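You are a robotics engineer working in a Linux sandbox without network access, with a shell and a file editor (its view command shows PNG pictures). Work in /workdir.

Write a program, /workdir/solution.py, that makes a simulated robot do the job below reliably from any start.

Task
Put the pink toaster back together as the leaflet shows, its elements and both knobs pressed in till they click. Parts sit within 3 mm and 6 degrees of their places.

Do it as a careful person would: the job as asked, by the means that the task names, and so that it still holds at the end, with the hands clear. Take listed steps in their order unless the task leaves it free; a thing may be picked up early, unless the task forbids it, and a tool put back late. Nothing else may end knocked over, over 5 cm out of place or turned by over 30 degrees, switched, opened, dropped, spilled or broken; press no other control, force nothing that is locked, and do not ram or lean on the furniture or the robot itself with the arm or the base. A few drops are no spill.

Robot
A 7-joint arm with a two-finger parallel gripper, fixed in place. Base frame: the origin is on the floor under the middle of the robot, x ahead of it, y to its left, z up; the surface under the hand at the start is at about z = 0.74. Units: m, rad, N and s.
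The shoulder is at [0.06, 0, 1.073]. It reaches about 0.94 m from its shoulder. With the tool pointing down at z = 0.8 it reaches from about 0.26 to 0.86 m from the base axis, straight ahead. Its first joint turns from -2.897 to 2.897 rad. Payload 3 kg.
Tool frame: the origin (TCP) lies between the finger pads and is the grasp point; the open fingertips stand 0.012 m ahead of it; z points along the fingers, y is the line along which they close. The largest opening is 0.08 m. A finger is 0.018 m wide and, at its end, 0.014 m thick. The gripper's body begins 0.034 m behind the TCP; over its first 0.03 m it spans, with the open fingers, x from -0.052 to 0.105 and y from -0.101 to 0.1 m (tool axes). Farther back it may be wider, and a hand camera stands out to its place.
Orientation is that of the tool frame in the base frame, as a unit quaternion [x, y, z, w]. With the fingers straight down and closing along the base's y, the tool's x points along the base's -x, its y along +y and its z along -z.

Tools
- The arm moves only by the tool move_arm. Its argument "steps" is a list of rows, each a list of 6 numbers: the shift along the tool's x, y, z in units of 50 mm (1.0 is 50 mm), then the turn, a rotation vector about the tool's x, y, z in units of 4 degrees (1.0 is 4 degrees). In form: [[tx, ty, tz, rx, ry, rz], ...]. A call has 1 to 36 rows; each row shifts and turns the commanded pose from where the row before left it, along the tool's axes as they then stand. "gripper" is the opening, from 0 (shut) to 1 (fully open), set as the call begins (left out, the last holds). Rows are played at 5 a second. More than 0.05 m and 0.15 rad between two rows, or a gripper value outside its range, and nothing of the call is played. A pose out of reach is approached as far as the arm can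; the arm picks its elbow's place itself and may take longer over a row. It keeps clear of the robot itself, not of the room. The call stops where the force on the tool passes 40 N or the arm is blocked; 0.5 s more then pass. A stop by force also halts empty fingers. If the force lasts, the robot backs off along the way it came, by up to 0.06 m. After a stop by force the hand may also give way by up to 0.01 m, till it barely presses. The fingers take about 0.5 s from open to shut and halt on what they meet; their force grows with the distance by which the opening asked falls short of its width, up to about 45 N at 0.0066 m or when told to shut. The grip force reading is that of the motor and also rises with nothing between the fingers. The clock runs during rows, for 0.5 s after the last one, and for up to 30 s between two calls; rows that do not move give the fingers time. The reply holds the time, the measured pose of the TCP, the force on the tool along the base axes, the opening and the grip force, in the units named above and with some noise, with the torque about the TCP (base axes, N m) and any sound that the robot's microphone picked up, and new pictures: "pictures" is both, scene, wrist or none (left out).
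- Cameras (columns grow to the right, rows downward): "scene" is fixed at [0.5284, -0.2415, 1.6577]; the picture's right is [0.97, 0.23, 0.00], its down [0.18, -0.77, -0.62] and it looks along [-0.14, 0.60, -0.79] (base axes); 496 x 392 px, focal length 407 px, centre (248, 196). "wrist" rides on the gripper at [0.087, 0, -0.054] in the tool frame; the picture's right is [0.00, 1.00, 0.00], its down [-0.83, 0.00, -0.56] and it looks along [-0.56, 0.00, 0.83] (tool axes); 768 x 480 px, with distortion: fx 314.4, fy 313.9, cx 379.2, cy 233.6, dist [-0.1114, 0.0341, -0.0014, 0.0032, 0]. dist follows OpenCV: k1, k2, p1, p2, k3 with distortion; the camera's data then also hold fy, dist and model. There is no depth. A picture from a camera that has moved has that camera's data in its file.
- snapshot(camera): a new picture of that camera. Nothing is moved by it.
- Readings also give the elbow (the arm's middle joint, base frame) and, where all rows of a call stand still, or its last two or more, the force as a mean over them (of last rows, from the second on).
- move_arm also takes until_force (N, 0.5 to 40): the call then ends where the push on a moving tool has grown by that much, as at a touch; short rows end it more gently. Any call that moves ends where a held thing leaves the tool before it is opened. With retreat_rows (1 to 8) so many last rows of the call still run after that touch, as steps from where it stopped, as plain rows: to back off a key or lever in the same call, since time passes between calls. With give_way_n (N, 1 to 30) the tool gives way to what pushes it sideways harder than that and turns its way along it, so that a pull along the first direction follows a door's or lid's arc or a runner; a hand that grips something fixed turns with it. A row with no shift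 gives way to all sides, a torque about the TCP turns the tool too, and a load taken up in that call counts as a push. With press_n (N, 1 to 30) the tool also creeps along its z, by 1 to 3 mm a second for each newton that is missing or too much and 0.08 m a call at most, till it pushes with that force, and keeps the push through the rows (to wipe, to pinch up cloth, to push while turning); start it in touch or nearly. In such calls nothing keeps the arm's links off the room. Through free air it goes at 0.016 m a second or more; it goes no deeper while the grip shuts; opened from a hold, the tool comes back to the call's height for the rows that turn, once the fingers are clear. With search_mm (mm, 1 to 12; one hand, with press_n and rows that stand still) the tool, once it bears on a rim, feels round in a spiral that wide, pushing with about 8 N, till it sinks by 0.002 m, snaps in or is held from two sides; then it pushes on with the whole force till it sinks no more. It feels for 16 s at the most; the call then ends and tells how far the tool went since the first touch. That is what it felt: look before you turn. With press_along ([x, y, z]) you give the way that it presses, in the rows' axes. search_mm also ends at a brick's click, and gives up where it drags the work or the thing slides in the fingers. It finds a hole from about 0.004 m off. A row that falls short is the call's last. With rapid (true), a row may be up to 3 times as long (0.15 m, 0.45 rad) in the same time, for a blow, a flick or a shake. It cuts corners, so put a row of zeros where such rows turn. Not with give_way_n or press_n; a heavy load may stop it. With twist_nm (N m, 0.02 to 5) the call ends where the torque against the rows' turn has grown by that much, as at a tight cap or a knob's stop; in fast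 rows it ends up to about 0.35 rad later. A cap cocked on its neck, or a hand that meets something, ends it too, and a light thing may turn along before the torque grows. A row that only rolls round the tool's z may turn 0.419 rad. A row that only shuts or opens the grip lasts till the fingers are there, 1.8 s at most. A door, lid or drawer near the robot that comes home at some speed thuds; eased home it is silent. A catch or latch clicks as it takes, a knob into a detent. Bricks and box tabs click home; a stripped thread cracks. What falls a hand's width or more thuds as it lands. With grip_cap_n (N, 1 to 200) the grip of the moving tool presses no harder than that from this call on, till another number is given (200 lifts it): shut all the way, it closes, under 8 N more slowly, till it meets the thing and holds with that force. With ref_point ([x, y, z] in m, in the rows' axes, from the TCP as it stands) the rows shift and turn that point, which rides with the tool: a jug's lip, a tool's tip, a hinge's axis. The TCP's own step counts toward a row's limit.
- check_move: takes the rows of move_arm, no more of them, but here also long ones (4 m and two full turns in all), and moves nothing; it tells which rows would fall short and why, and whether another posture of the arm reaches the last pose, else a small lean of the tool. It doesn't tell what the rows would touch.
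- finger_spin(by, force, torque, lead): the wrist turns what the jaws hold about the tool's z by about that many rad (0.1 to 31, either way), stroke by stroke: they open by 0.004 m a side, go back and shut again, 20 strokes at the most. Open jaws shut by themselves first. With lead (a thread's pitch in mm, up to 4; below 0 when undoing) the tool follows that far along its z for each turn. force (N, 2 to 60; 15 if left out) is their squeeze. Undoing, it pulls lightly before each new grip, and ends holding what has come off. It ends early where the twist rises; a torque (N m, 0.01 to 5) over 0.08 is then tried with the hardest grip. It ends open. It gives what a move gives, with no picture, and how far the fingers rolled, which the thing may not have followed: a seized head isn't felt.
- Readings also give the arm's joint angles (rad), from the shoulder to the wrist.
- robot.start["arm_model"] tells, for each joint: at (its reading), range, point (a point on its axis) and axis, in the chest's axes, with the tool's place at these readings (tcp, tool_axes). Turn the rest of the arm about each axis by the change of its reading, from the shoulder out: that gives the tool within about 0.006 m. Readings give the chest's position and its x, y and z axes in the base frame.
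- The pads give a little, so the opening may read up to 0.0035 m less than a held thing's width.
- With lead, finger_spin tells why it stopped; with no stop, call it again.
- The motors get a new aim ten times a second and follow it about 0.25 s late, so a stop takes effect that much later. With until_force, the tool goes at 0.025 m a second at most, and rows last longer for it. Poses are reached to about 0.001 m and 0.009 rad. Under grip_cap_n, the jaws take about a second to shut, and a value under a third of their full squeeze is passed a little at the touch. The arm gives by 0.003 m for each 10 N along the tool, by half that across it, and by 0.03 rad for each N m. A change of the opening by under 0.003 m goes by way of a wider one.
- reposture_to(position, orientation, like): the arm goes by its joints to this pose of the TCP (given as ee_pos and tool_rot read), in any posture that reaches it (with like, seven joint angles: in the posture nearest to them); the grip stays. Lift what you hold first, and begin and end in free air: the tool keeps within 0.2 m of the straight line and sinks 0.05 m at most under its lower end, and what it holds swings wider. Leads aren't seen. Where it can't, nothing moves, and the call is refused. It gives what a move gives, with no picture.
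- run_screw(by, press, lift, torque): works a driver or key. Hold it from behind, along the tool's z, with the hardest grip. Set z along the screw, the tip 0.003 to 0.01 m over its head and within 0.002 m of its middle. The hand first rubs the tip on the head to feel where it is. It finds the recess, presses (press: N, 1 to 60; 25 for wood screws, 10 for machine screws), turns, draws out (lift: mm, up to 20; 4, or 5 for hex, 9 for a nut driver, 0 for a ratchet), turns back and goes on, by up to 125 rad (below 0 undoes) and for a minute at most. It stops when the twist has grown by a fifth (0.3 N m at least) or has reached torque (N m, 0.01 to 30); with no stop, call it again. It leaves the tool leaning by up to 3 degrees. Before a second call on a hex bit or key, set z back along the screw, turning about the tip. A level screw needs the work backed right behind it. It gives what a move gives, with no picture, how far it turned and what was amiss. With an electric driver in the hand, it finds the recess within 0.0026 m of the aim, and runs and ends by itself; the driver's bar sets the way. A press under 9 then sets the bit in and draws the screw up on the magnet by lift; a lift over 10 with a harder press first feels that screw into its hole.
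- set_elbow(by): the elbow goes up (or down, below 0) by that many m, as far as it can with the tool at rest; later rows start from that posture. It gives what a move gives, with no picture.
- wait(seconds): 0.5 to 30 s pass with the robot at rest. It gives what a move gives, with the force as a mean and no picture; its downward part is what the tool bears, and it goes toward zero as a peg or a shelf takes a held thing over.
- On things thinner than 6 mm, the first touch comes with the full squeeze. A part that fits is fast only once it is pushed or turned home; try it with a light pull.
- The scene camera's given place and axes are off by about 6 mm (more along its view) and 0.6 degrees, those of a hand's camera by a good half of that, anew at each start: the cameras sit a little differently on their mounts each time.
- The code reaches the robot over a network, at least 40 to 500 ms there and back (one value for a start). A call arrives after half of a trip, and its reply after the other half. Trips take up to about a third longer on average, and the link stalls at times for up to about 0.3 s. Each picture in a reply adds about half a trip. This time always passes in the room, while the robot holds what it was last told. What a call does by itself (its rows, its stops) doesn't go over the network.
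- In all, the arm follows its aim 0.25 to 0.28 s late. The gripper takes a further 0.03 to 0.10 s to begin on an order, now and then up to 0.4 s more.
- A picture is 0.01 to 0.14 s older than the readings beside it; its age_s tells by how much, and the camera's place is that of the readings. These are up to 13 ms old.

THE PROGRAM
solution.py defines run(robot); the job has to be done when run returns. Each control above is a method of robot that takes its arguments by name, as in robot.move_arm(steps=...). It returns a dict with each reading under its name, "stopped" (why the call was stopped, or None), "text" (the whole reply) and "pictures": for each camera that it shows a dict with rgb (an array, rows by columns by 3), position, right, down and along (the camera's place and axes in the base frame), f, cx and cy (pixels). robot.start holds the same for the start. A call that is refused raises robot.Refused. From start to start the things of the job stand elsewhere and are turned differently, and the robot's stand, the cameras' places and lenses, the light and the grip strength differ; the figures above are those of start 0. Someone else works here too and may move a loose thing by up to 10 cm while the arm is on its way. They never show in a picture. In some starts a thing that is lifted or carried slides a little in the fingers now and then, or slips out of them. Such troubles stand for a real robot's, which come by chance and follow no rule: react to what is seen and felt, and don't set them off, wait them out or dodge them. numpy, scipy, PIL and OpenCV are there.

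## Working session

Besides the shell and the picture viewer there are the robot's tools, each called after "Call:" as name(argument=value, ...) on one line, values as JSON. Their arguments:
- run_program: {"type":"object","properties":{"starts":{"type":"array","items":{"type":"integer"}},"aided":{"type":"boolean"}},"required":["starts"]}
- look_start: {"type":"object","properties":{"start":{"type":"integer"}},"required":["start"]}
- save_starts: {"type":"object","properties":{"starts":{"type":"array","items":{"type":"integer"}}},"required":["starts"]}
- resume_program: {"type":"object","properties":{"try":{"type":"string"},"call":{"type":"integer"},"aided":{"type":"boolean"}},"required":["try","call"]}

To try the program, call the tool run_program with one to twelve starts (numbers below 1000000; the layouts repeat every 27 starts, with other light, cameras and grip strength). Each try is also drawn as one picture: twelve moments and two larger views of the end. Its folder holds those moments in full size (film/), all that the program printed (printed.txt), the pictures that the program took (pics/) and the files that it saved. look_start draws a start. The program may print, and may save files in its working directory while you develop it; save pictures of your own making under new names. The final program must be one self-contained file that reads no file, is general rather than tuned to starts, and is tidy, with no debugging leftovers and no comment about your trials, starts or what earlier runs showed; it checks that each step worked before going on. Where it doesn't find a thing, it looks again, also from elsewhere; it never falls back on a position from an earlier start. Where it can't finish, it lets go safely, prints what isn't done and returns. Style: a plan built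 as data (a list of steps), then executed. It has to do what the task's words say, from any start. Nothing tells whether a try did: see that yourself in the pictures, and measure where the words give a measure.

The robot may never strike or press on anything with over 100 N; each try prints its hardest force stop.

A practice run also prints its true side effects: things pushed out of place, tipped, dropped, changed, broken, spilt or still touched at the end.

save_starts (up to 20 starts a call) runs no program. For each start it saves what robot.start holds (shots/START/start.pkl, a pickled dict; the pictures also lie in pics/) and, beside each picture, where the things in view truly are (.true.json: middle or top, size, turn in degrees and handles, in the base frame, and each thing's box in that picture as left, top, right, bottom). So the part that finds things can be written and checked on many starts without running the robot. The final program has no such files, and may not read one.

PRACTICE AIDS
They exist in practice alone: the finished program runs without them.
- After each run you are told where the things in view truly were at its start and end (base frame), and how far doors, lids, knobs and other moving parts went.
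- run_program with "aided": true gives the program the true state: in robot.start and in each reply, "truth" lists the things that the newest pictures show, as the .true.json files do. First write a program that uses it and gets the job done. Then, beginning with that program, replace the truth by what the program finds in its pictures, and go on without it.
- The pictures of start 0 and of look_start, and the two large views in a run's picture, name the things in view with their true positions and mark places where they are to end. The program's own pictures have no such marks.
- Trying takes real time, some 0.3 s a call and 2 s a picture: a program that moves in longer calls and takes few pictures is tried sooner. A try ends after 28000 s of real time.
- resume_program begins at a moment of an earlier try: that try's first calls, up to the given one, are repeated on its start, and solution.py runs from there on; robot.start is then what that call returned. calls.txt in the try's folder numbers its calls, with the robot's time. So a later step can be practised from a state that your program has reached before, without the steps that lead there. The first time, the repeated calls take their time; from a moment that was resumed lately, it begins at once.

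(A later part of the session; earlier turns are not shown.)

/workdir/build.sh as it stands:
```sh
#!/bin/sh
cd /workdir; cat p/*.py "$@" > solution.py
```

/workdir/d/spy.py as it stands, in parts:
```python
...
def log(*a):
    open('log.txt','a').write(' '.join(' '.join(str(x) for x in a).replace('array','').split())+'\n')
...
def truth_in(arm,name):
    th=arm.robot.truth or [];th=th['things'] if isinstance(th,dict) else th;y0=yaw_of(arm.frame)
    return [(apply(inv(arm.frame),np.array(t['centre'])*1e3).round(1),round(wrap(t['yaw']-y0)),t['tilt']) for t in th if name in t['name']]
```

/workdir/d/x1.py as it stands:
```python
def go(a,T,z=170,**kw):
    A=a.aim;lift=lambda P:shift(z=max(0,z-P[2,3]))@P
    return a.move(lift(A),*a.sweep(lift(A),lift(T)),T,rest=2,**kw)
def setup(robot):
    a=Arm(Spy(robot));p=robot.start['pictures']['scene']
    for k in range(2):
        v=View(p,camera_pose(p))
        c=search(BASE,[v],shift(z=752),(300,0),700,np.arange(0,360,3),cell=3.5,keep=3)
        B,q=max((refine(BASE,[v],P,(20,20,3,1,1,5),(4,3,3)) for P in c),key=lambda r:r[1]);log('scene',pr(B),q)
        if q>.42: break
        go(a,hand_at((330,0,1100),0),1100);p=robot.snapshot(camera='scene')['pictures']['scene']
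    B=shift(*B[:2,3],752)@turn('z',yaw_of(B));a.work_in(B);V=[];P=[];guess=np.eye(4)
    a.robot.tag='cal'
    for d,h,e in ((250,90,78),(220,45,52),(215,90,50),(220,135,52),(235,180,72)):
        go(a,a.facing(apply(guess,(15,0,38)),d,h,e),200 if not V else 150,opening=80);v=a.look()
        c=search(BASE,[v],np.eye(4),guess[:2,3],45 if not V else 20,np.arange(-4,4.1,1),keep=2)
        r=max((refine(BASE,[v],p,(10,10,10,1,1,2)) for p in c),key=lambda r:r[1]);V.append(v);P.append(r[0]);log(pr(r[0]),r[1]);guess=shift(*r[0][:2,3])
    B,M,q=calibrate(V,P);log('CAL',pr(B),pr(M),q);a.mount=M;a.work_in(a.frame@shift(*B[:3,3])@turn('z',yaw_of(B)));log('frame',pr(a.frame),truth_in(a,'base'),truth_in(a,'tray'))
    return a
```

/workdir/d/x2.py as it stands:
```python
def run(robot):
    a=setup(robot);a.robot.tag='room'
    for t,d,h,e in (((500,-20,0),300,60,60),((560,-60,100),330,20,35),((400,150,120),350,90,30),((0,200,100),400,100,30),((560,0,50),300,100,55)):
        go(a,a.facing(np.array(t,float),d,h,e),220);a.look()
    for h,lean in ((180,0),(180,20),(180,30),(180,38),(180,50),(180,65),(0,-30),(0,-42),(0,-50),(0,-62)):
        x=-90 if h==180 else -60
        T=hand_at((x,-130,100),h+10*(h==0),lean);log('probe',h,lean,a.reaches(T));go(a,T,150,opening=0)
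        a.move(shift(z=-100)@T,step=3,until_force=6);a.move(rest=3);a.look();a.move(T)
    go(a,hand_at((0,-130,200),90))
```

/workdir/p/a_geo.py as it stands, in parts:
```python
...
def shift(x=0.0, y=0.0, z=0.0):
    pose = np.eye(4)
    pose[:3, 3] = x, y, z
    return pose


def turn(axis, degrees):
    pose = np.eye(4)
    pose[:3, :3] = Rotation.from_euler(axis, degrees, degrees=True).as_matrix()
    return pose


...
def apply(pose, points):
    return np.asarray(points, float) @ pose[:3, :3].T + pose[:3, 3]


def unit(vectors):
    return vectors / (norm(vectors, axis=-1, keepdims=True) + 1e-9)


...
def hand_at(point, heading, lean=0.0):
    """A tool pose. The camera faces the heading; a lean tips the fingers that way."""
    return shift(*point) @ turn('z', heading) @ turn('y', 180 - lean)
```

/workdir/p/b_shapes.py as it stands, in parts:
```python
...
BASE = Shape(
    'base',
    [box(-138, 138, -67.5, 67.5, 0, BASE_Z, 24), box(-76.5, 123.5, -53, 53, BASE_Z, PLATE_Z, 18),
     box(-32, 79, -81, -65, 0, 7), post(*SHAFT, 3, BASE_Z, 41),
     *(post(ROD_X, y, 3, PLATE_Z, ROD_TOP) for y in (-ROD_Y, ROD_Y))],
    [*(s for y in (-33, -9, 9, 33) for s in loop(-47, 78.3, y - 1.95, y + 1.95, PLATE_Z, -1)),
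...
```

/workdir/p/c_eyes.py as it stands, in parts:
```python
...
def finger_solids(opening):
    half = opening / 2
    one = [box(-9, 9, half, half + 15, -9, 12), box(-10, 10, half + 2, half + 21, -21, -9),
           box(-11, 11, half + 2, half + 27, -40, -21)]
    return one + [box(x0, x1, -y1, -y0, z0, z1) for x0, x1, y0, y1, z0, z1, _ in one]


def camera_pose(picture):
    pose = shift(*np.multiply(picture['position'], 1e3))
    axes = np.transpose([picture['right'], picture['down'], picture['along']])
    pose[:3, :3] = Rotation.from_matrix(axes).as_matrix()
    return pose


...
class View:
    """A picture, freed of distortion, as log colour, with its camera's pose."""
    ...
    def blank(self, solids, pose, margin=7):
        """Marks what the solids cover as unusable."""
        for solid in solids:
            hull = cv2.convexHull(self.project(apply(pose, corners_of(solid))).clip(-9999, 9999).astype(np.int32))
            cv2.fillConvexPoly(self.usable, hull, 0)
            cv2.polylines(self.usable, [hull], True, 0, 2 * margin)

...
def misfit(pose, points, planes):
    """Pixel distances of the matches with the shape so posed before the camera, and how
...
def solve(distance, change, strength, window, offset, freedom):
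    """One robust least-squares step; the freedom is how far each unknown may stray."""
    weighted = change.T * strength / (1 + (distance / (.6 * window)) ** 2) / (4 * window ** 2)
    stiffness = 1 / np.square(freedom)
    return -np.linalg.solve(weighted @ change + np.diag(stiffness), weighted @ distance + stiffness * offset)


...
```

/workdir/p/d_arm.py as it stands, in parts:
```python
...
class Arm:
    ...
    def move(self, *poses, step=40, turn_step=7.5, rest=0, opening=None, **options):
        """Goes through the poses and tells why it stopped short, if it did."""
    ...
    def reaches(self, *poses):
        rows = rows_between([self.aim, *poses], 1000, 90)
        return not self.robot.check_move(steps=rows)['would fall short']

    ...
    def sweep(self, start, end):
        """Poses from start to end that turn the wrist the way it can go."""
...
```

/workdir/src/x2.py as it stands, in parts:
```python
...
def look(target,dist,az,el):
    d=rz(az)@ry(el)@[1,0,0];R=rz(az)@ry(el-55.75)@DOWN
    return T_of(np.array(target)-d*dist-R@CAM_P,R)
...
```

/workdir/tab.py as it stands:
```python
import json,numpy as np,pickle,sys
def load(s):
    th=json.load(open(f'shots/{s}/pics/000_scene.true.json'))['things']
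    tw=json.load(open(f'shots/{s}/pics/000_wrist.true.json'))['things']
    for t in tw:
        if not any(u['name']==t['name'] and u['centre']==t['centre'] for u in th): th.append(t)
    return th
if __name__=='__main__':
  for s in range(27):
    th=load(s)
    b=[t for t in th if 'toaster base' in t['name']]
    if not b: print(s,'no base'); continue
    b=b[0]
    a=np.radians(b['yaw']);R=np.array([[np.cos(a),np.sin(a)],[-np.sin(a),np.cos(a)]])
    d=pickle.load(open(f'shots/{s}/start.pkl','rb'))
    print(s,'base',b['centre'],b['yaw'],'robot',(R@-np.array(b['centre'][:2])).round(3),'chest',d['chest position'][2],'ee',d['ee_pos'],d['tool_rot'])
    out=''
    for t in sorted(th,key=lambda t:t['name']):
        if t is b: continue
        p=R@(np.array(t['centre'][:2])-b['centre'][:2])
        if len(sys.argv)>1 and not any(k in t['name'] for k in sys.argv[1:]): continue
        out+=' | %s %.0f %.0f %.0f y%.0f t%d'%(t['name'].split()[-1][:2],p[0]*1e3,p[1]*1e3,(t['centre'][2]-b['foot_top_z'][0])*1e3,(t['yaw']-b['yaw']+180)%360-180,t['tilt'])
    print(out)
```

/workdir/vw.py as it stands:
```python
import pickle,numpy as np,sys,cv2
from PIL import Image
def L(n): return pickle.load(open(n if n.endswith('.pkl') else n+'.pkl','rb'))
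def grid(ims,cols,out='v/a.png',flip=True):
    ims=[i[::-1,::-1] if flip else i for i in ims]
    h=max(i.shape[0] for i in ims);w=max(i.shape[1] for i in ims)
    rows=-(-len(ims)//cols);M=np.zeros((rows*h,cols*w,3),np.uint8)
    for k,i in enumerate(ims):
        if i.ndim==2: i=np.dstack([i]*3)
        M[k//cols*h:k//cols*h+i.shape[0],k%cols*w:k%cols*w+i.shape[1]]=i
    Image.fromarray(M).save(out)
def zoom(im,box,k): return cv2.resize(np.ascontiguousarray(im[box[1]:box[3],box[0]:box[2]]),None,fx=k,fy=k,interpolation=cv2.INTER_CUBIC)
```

View /workdir/v/a.png

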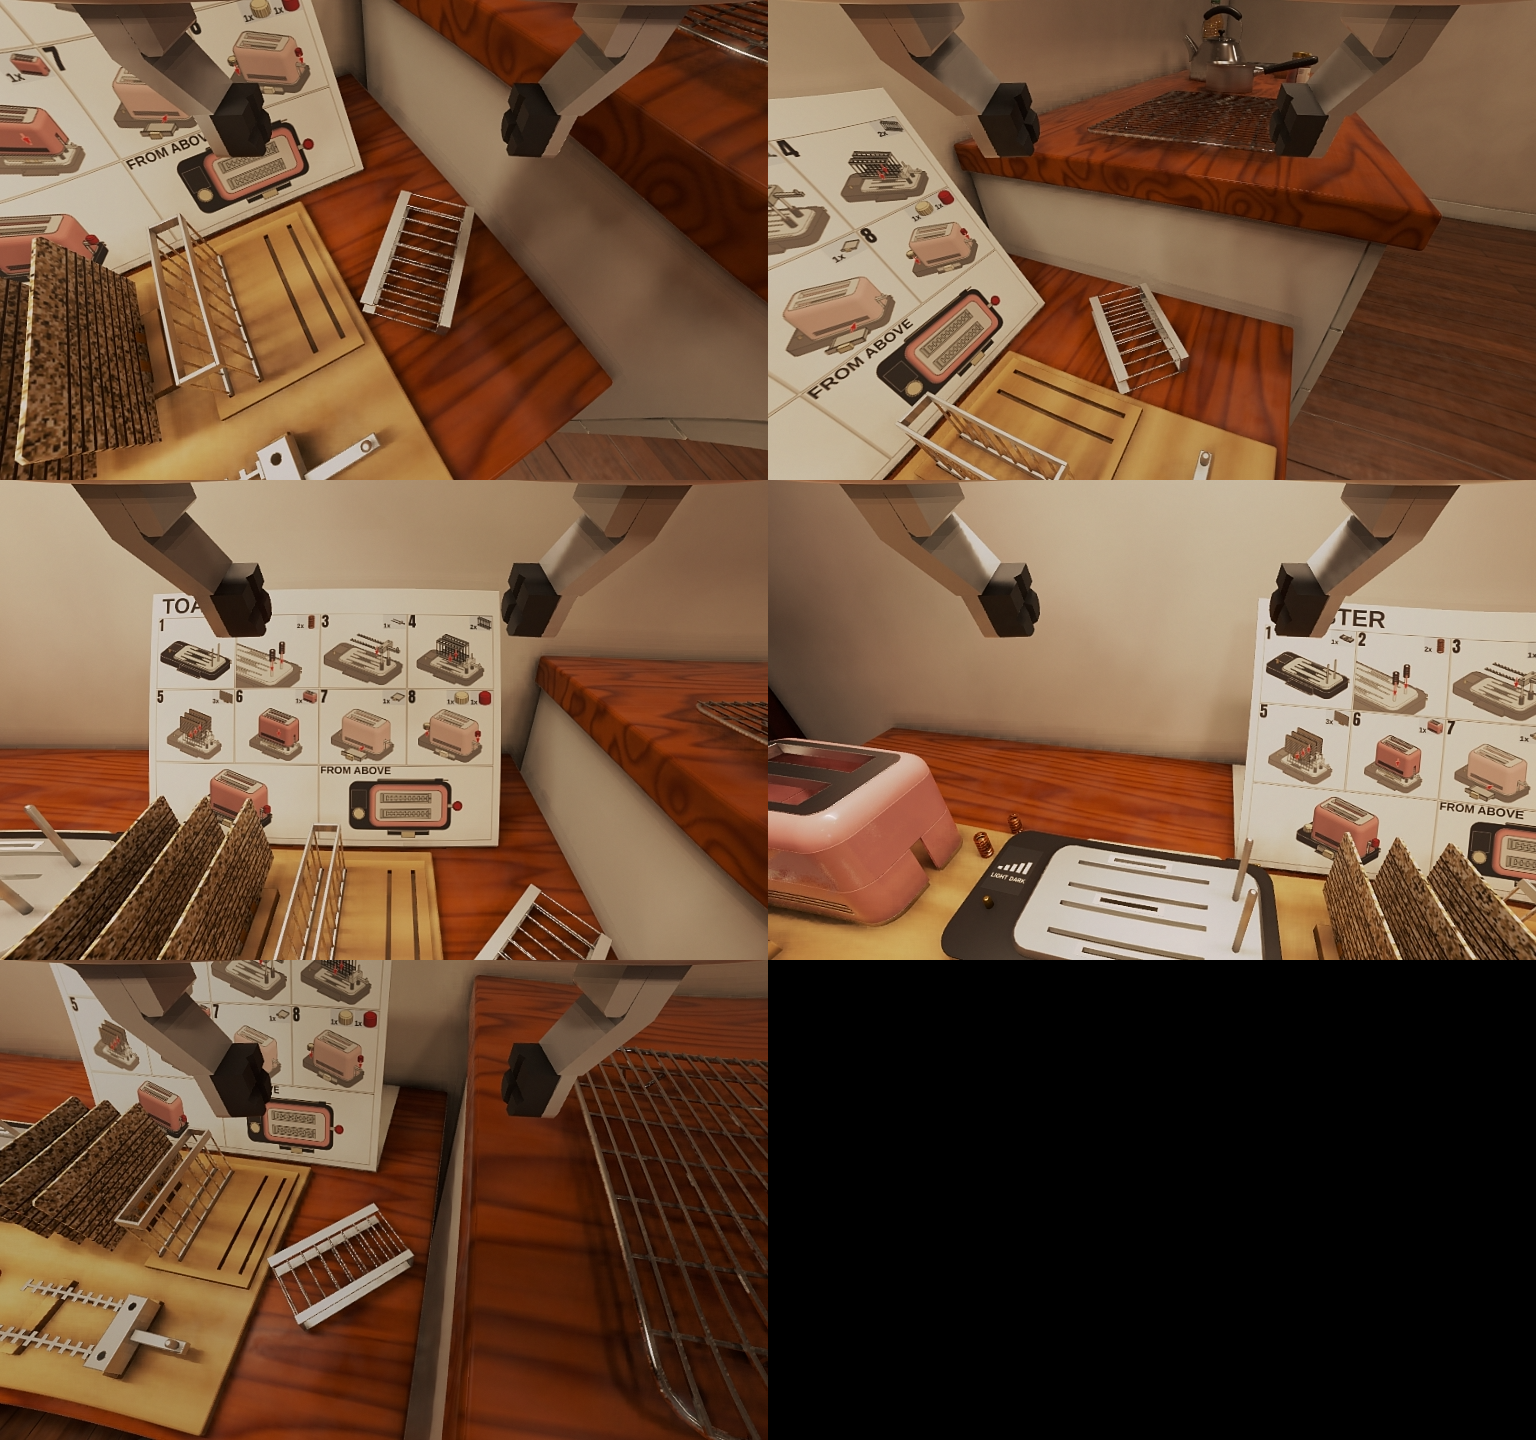

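```bash
cd /workdir && sed -i "s/return not self.robot.check_move(steps=rows)\['would fall short'\]/return not self.robot.check_move(steps=rows).get('would fall short')/" p/d_arm.py; cat >> dv.py <<'E'
def pic(run,k):
    p=L(glob.glob(f'/workdir/runs/{run:03d}_*')[0]+'/v%03d'%k);p['rgb']=cv2.imdecode(p['png'],1);return p
def pics(run): return [pic(run,k+1) for k in range(len(glob.glob(f'/workdir/runs/{run:03d}_*/v*.pkl')))]
def view(p,frame=None,mount=None):
    frame=p['frame'] if frame is None else frame;mount=p['mount'] if mount is None else mount
    v=View(p,inv(frame)@camera_pose(p)@mount);v.hand=inv(frame)@p['hand'];v.blank(finger_solids(p['opening']),v.hand);return v
def rawray(p,C,uv):
    K=np.array([[p['f'],0,p['cx']],[0,p['fy'],p['cy']],[0,0,1.]])
    x=cv2.undistortPointsIter(np.array(uv,float).reshape(-1,1,2),K,np.array(p['dist'],float),None,None,(3,50,1e-9)).ravel()
    return unit(C[:3,:3]@[*x,1])
def tri(obs):
    A=np.zeros((3,3));b=np.zeros(3)
    for c,d in obs: M=np.eye(3)-np.outer(d,d);A+=M;b+=M@c
    X=np.linalg.solve(A,b);return X,[round(float(norm(np.cross(X-c,d))),1) for c,d in obs]
E
cat > t5.py <<'E'
from dv import *
P=pics(10);B=shift(314.2,431.7,751.8)@turn('z',-45)
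def o(k,u,v):
    p=P[k-1];C=inv(B)@camera_pose(p);return C[:3,3],rawray(p,C,(767-u,479-v))
def onz(r,z): return (r[0]+r[1]*(z-r[0][2])/r[1][2]).round()
print('counter far',tri([o(7,187,143),o(8,541,177)]))
print('counter near',onz(o(7,672,213),168),'edge',onz(o(10,465,400),168),onz(o(10,472,60),168))
print('table corner',onz(o(6,611,380),-12),onz(o(7,524,327),-12),'far',onz(o(10,447,133),-12),onz(o(9,122,249),-12),onz(o(9,460,282),-12))
print('leaf tr',tri([o(8,498,112),o(7,112,89)]),'tl',tri([o(8,155,113),o(9,491,118)]),'br',tri([o(8,498,365),o(7,277,303),o(10,377,211),o(6,364,169)]))
print('board',onz(o(10,205,473),0),onz(o(10,311,206),0))
print('holder',onz(o(6,363,343),5),onz(o(6,222,414),5),onz(o(6,288,213),5))
# observability
def cov(V):
    J=[]
    for C in V:
        v=type('V',(),{})();e=BASE.edges;pts=e[:,:3];loc=apply(inv(C),pts);x=loc[:,:2]/loc[:,2:]
        ok=(abs(x[:,0])<1.2)&(x[:,1]>-.75)&(x[:,1]<.28);t=e[:,3:6]@C[:3,:3];pl=np.cross(loc,t);pl=pl/norm(pl[:,:2],axis=1)[:,None]*314
        d,a,b=misfit(inv(C),pts[ok],pl[ok]);J.append(np.c_[a,b])
    J=np.vstack(J);S=np.sqrt(np.diag(inv(J.T@J)))*2;S[3:6]*=57.3;S[9:]*=57.3;return S.round(2)
lens=inv(P[0]['hand'])@camera_pose(P[0])
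def facing(t,d,h,e):
    pose=hand_at((0,0,0),h,56-e);c=pose@lens;T=shift(*(np.array(t)-c[:3,3]-d*c[:3,2]))@pose;print(T[:3,3].round(),end=' ');return T@lens
print(cov([facing((15,0,38),d,h,e) for d,h,e in ((250,90,78),(220,45,52),(215,90,50),(220,135,52),(235,180,72))]))
print(cov([facing((x,20,38),d,h,e) for x,d,h,e in ((15,250,90,78),(-110,225,90,60),(140,225,90,60),(15,220,40,52),(15,235,180,72))]))
print(cov([facing((x,y,38),d,h,e) for x,y,d,h,e in ((15,0,250,90,78),(-110,20,225,90,60),(140,20,225,90,60),(15,0,240,40,38),(0,-90,225,180,72),(0,90,225,180,52))]))
print(cov([facing((x,y,38),d,h,e) for x,y,d,h,e in ((15,0,250,90,85),(-130,20,225,90,65),(160,20,225,90,65),(15,0,260,40,35),(0,-90,225,180,72),(0,90,225,200,52))]))
E
python3 t5.py
```

```text
counter far (array([615.45, 276.8 , 164.41]), [0.8, 0.8])
counter near [ 609. -307.  168.] edge [ 618. -143.  168.] [615. 139. 168.]
table corner [ 606. -218.  -12.] [ 607. -220.  -12.] far [608. 285. -12.] [-579.  279.  -12.] [103. 294. -12.]
leaf tr (array([531.16, 252.36, 250.98]), [0.2, 0.2]) tl (array([109.42, 243.99, 253.21]), [0.1, 0.1]) br (array([530.56,  92.93,  -8.69]), [1.1, 1.1, 0.7, 0.8])
board [ 454. -206.    0.] [449.  80.   0.]
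holder [438. -87.   5.] [322. -84.   5.] [431.  64.   5.]
[ 15.   7. 200.] [-18. -32. 164.] [ 15. -47. 158.] [ 47. -33. 164.] [ 20.  -0. 186.] [0.18 0.26 0.28 0.19 0.19 0.56 1.08 0.82 0.41 0.18 0.28 0.53]
[ 15.  27. 200.] [-110.  -11.  173.] [140. -11. 173.] [-21.  -9. 164.] [ 20.  20. 186.] [0.2  0.16 0.41 0.18 0.16 0.07 0.4  0.78 0.44 0.17 0.1  0.03]
[ 15.   7. 200.] [-110.  -11.  173.] [140. -11. 173.] [-55. -58. 161.] [  2. -90. 177.] [ 49.  90. 167.] [0.12 0.13 0.21 0.15 0.1  0.06 0.3  0.45 0.19 0.11 0.07 0.02]
[ 15.  27. 198.] [-130.    1.  175.] [160.   1. 175.] [-72. -73. 167.] [  2. -90. 177.] [ 46. 106. 167.] [0.13 0.11 0.17 0.13 0.09 0.05 0.3  0.38 0.18 0.09 0.07 0.02]
```

```bash
cd /workdir
python3 - <<'E'
s=open('d/x1.py').read()
s=s.replace("for d,h,e in ((250,90,78),(220,45,52),(215,90,50),(220,135,52),(235,180,72)):","for x,y,d,h,e in ((15,0,250,90,85),(-130,20,225,90,65),(160,20,225,90,65),(15,0,260,40,35),(0,-90,225,180,72),(0,50,225,195,52)):").replace("apply(guess,(15,0,38))","apply(guess,(x,y,38))")
s+='''
def survey(a):
    a.robot.tag='survey'
    for x,y,h,e in ((-20,90,90,80),(-170,90,90,80),(-310,60,90,70),(-320,-70,90,70),(-150,-70,90,75),(30,-70,90,75),(220,-70,90,75),(370,-60,90,75),(490,-50,90,75),(470,-90,150,65)):
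        T=a.facing(np.array((x,y,0.)),285,h,e);log('reach',a.reaches(*a.sweep(a.aim,T)));go(a,T,160,opening=0);a.look()
'''
open('d/x1.py','w').write(s)
s=open('d/x2.py').read().split('\n')
s[1]="    a=setup(robot);survey(a);a.robot.tag='probe'";del s[2:4]
open('d/x2.py','w').write('\n'.join(s).replace('a.look();',''))
E
./build.sh d/spy.py d/x1.py d/x2.py
```

```text
(no output)
```

Call:
run_program(starts=[47], aided=true)

```text
start 47: the program ran to its end; ended at 203 s after 93 calls; force stops 1, the hardest at 40 N; side effects: none; picture: runs/011_start47/film.png
truly, at the start (base frame, m): copper spring middle [0.226, 0.585, 0.767], turned -164.0 degrees; copper spring middle [0.264, 0.608, 0.755], turned 172.0 degrees; bread carriage middle [0.429, 0.101, 0.773], turned -45.0 degrees; wire guard middle [0.548, 0.18, 0.79], turned 45.0 degrees; wire guard middle [0.653, 0.033, 0.753], turned 178.0 degrees; pink toaster shell middle [0.098, 0.656, 0.817], turned -45.0 degrees; crumb tray middle [-0.016, 0.574, 0.762], turned 45.0 degrees; heating element middle [0.44, 0.288, 0.801], turned 45.0 degrees; heating element middle [0.47, 0.258, 0.801], turned 45.0 degrees; heating element middle [0.501, 0.228, 0.801], turned 45.0 degrees; red lever knob middle [0.329, 0.23, 0.762], turned -66.0 degrees; cream dial middle [0.106, 0.462, 0.761], turned -71.0 degrees; toaster base middle [0.309, 0.426, 0.81], turned -45.0 degrees; toaster parts board middle [0.274, 0.38, 0.754], turned -45.0 degrees; toaster leaflet middle [0.672, 0.339, 0.873], turned -45.0 degrees
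truly, at the end (base frame, m): copper spring middle [0.226, 0.585, 0.767], turned -164.0 degrees; copper spring middle [0.264, 0.608, 0.755], turned 172.0 degrees; bread carriage middle [0.429, 0.101, 0.773], turned -45.0 degrees; wire guard middle [0.548, 0.18, 0.79], turned 45.0 degrees; wire guard middle [0.653, 0.033, 0.753], turned 178.0 degrees; pink toaster shell middle [0.098, 0.656, 0.817], turned -45.0 degrees; crumb tray middle [-0.016, 0.574, 0.762], turned 45.0 degrees; heating element middle [0.438, 0.29, 0.801], turned 45.0 degrees; heating element middle [0.468, 0.26, 0.801], turned 45.0 degrees; heating element middle [0.499, 0.23, 0.801], turned 45.0 degrees; red lever knob middle [0.329, 0.23, 0.762], turned -66.0 degrees; cream dial middle [0.106, 0.462, 0.761], turned -71.0 degrees; toaster parts board middle [0.274, 0.38, 0.754], turned -45.0 degrees; toaster base middle [0.309, 0.426, 0.81], turned -45.0 degrees
```

```bash
cd /workdir; grep -v PIC runs/011_start47/log.txt | cut -c1-170
```

```text
scene [318.6 426.4 751.9] [-45.2 0.2 -0.1] 0.6478298183483637
1 t6 go [ 16.1 26.4 198.2] h90 l-29 e [ 1.3 -0.7 0.3] [-0.2 -0.3 0. ] F [ 0.1 -0. -0.1] w80.0
[-11.3 4.1 -1.3] [0.4 0. 0.1] 0.8040300641025484
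3 t9 go [-143.5 4.8 173.5] h90 l-9 e [-2.1 -0.6 -1.4] [-0.2 0.2 -0.2] F [-0.6 -0.2 0. ] w80.0
[-10.9 4.8 -0.1] [0.4 0.1 0.2] 0.8120680698590725
5 t13 go [147.1 5.9 176.1] h90 l-9 e [-1.8 -0.3 1.2] [ 0.1 0.1 -0.2] F [ 0.7 0.3 -0.1] w80.0
[-11. 3.7 -0.5] [ 0.4 -0.2 0. ] 0.8234199135490355
7 t18 go [-80.7 -69.3 168.5] h40 l21 e [ 2.3 -0.3 1.3] [ 0.2 -0.1 0.1] F [-0.3 -0.1 -0.1] w80.0
[-6.8 5.2 2.2] [ 0.4 -0.1 0.1] 0.7805418182318427
9 t26 go [ -5. -84.8 176. ] h180 l-16 e [-0. 0.2 -0.2] [-0. -0.1 0.1] F [ 0.3 -0. -0.1] w80.0
[-12. -3.7 -0.9] [0.4 0.2 0. ] 0.8575507855783617
11 t29 go [ 36.3 58.8 167.8] h195 l4 e [ 1. -0. 0.6] [0.2 0. 0.1] F [-0.2 0.4 -0.3] w80.0
[-10.2 -4.9 0.4] [0.4 0.1 0.1] 0.7279194380351944
CAL [-7.3 -0.1 -0.3] [ 0.2 -0. -0.1] [-3.8 -2.8 -1.6] [ 0.2 -0. 0.3] 0.811958649118578
frame [313.4 431.5 751.7] [-45.1 0. 0. ] [(([ 0.8, -7. , 58.3]), 0, 0)] [(([-333.6, -132.5, 10.3]), 90, 0)]
reach True
14 t36 go [-20. 97.4 195.1] h90 l-24 e [ 0.3 0.6 -1. ] [ 0.1 -0.1 -0.1] F [-0.2 -0.2 0.3] w0.3
reach True
17 t40 go [-168.6 97.4 196.1] h90 l-24 e [ 1.6 0.6 -0. ] [ 0.1 -0.1 -0.1] F [-0.8 0. 0.4] w0.3
reach True
20 t44 go [-308.8 33.7 193.3] h90 l-14 e [ 1.5 1.1 -1. ] [-0.3 -0. 0.1] F [-0.3 -0.4 0.2] w0.3
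reach True
23 t48 go [-322.4 -95.3 195.1] h90 l-14 e [-2.1 2.1 0.8] [-0.1 0.1 0.1] F [-0.2 -0.3 0. ] w0.3
reach True
26 t52 go [-148.6 -79.9 198.6] h90 l-19 e [1.7 0.5 2.6] [ 0.1 -0.1 0.2] F [ 0.2 0.1 -0.1] w0.3
reach True
29 t56 go [ 31. -83.7 194.8] h90 l-19 e [ 1.3 -3.3 -1.2] [ 0.2 -0. 0.1] F [ 0.6 -0.2 0.3] w0.3
reach True
32 t59 go [220.3 -80.1 196.5] h90 l-19 e [0.5 0.3 0.5] [-0.1 -0.2 0.1] F [ 0.8 -0. 0. ] w0.3
reach True
35 t63 go [371.2 -72.6 196. ] h90 l-19 e [ 1.4 -2.2 0. ] [-0.1 -0.2 0.1] F [ 0.8 0.1 -0.2] w0.3
reach True
38 t66 go [486.1 -62.5 194.4] h90 l-19 e [-3.6 -2.2 -1.6] [-0.2 -0.1 0. ] F [ 0.2 -0.1 -0.1] w0.3
reach True
41 t71 go [ 507.4 -112.9 191.3] h150 l-9 e [-0.8 -0.5 0.1] [ 0.2 0.2 -0.3] F [ 0.4 -0.1 0.2] w0.3
probe 180 0 True
44 t77 go [ -89.5 -128.9 98. ] h180 l0 e [ 0.5 1.1 -2. ] [-0.2 0.3 0. ] F [-0. 0.4 -0.4] w0.3
45 t84 run [ -90.1 -127.8 12.7] h180 l0 e [-0.1 2.2 12.7] [-0.2 0.3 0. ] F [ 0.5 -0.4 0.1] w0.3 stopped in row 32: TOUCH
46 t86 run [ -90.1 -127.8 12.7] h180 l0 e [0. 0. 0.] [-0. -0. -0.] F [ 0.2 -0. 0.4] w0.3
47 t87 run [ -87.9 -132.9 99.4] h180 l0 e [ 2.1 -2.9 -0.6] [0.2 0.1 0. ] F [-0.4 -0.4 -0.5] w0.3
probe 180 20 True
49 t90 go [ -91.2 -130.4 100. ] h180 l20 e [-1.2 -0.4 -0. ] [ 0.2 -0.3 -0.4] F [0. 0.4 0.1] w0.3
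50 t97 run [ -90.8 -129.7 14.6] h180 l20 e [-0.8 0.3 14.6] [ 0.1 -0.3 -0.3] F [ 1. 0.6 -0.7] w0.3 stopped in row 31: TOUCH
51 t99 run [ -91.7 -129.5 15.1] h180 l20 e [-0.8 0.3 0.5] [ 0.1 0. -0. ] F [ 0.1 0.1 -0. ] w0.3
52 t100 run [ -88.9 -128.4 101.1] h180 l20 e [1.1 1.6 1.1] [-0.2 0.1 0.1] F [-1.1 0.6 -0.3] w0.3
probe 180 30 True
54 t103 go [ -91.2 -129.6 99.6] h180 l30 e [-1.2 0.4 -0.4] [-0. 0.4 0.1] F [-0.4 0.1 -0.6] w0.3
55 t110 run [ -89. -130.1 15.8] h180 l30 e [ 1. -0.1 15.8] [0.2 0.1 0.1] F [ 0.4 -0.6 -1. ] w0.3 stopped in row 31: the force on the tool passed its limit at 40 N (the re
56 t111 run [ -89. -130. 16.] h180 l30 e [0.1 0.1 0.2] [-0.1 0.1 0. ] F [-0.1 -0.2 0.2] w0.3
57 t113 run [ -89.7 -130.9 101.9] h180 l30 e [ 0.3 -0.9 1.9] [-0.1 0.1 0. ] F [-1.1 0.4 0.4] w0.3
probe 180 38 True
59 t116 go [ -90.1 -129. 99. ] h180 l38 e [-0.1 1. -1. ] [-0.3 0.1 -0. ] F [ 0.1 0.1 -0.4] w0.3
60 t122 run [ -89.3 -129.4 20.4] h180 l38 e [ 0.7 0.6 20.4] [-0.1 0. 0. ] F [ 4.3 -8.8 14.6] w0.3 stopped in row 29: TOUCH
61 t124 run [ -89. -129.4 20.5] h180 l38 e [0.3 0. 0.1] [-0. -0. 0.] F [ 0.5 -0.3 0.9] w0.3
62 t125 run [ -92.5 -131.7 101.5] h180 l38 e [-2.5 -1.7 1.5] [-0.3 0.1 -0. ] F [-0.5 -0.2 0.1] w0.3
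probe 180 50 True
64 t128 go [ -90.6 -129.1 97.7] h180 l50 e [-0.6 0.9 -2.3] [-0. 0.2 0. ] F [-0.2 -0.1 -0.6] w0.3
65 t133 run [ -90.2 -129.7 41.9] h180 l50 e [-0.2 0.3 41.9] [ 0. -0. 0.] F [-0.1 -1.1 0.1] w0.3 stopped in row 22: TOUCH
66 t134 run [ -90.2 -129.5 42. ] h180 l50 e [-0. 0.1 0.1] [-0. 0.1 0. ] F [-0.4 -0. -0. ] w0.3
67 t136 run [ -90.5 -131.9 98.6] h180 l50 e [-0.5 -1.9 -1.4] [-0. 0.1 0. ] F [-0.3 0.1 -0.1] w0.3
probe 180 65 True
69 t138 go [ -90.3 -130.2 99.9] h180 l65 e [-0.3 -0.2 -0.1] [-0.1 0.1 0.2] F [-0.2 0.1 -0.5] w0.3
70 t142 run [ -89.3 -130.5 69.9] h180 l65 e [ 0.7 -0.5 69.9] [-0.1 0. 0.1] F [ 2.1 -2.5 9.6] w0.3 stopped in row 12: TOUCH
71 t143 run [ -89.4 -130.4 70.1] h180 l65 e [-0.1 0.1 0.2] [-0.1 0.1 0.2] F [ 0.2 -0.5 1.1] w0.3
72 t144 run [ -91.6 -129.8 99.1] h180 l65 e [-1.6 0.2 -0.9] [ 0.1 -0.1 -0.3] F [-0.3 0.6 0.1] w0.3
probe 0 -30 True
74 t154 go [ -63.1 -126.3 102.7] h10 l-30 e [-3.1 3.7 2.7] [-0.1 -0.1 0. ] F [ 0. 0.2 -0.4] w0.3
75 t161 run [ -60.1 -128.9 15.5] h10 l-30 e [-0.1 1.1 15.5] [-0. -0.2 0. ] F [-0.2 0.2 -0.1] w0.3 stopped in row 30: TOUCH
76 t162 run [ -60.1 -128.9 15.6] h10 l-30 e [0. 0. 0.1] [ 0. -0. 0.] F [ 0. -0.1 0.5] w0.3
77 t164 run [ -60.5 -132.7 100.1] h10 l-30 e [-0.5 -2.7 0.1] [ 0.3 0.2 -0.1] F [-0.3 0.3 0.4] w0.3
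probe 0 -42 True
79 t166 go [ -59.1 -128.6 99. ] h10 l-42 e [ 0.9 1.4 -1. ] [-0.1 0.1 0.1] F [ 0.2 0.7 -0.9] w0.3
80 t173 run [ -59.8 -128.6 22.7] h10 l-42 e [ 0.2 1.4 22.7] [-0. 0. 0.] F [0.7 0.6 0.2] w0.3 stopped in row 28: TOUCH
81 t174 run [ -59.8 -128.5 22.8] h10 l-42 e [-0. 0.1 0.1] [-0.1 -0. 0. ] F [ 0.4 -0.3 0.8] w0.3
82 t176 run [ -62. -130.1 100.2] h10 l-42 e [-2. -0.1 0.2] [-0.1 -0.1 -0.1] F [ 0.1 -0.4 -0.4] w0.3
probe 0 -50 True
84 t178 go [ -59.6 -130.9 99.2] h10 l-50 e [ 0.4 -0.9 -0.8] [0.1 0.3 0.1] F [ 0.1 0.3 -0.8] w0.3
85 t185 run [ -59.1 -130.3 27.3] h10 l-50 e [ 0.9 -0.3 27.3] [ 0.5 0.2 -0.1] F [-0.3 -0.4 -0.7] w0.3 stopped in row 27: TOUCH
86 t186 run [ -59.3 -130.3 27.5] h10 l-50 e [-0.3 -0. 0.2] [-0.1 0. 0.1] F [ 0.7 -0.8 1.6] w0.3
87 t187 run [ -62.2 -130.1 99.2] h10 l-50 e [-2.2 -0.1 -0.8] [-0.4 -0.3 0.4] F [-1.1 -1.2 -0.2] w0.3
probe 0 -62 True
89 t190 go [ -59.8 -130.8 101.3] h10 l-62 e [ 0.2 -0.8 1.3] [-0.4 -0.1 0.1] F [ 0. -0. -0.6] w0.3
90 t196 run [ -60.5 -130.4 36. ] h10 l-62 e [-0.5 -0.4 36. ] [ 0.1 -0.1 0. ] F [-0.2 -0.2 -0.8] w0.3 stopped in row 25: TOUCH
91 t197 run [ -60.6 -130.5 36.3] h10 l-62 e [-0.1 -0.1 0.3] [-0.1 0.1 -0.1] F [-0. -0.5 1.7] w0.3
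92 t198 run [ -58.6 -129.5 100.2] h10 l-62 e [1.4 0.5 0.2] [-0.3 -0.2 -0.2] F [ 0.9 0.9 -0.2] w0.3
93 t203 go [ -0.6 -128.2 198.8] h90 l-0 e [-0.6 1.8 -1.2] [-0.3 0.1 0.2] F [ 0.1 -0.1 -0.1] w0.3
```

```bash
cd /workdir
cat > d/x2.py <<'E'
def run(robot):
    a=setup(robot);survey(a);a.robot.tag='probe'
    if abs(robot.start['ee_pos'][0]-.4443)<.03 or len(truth_in(a,'guard'))==2 and any(g[2]==6 for g in truth_in(a,'guard')):
        for h,lean,z in ((10,-42,26),(10,-52,32),(10,-65,45),(10,-78,60)):
            T=hand_at((20,-190,z),h,lean);go(a,shift(z=30)@T,150,opening=0);a.move(T,rest=1)
            a.move(shift(z=-35)@T,step=1.2,until_force=6);a.move(shift(z=30)@T)
E
./build.sh d/spy.py d/x1.py d/x2.py
```

```text
(no output)
```

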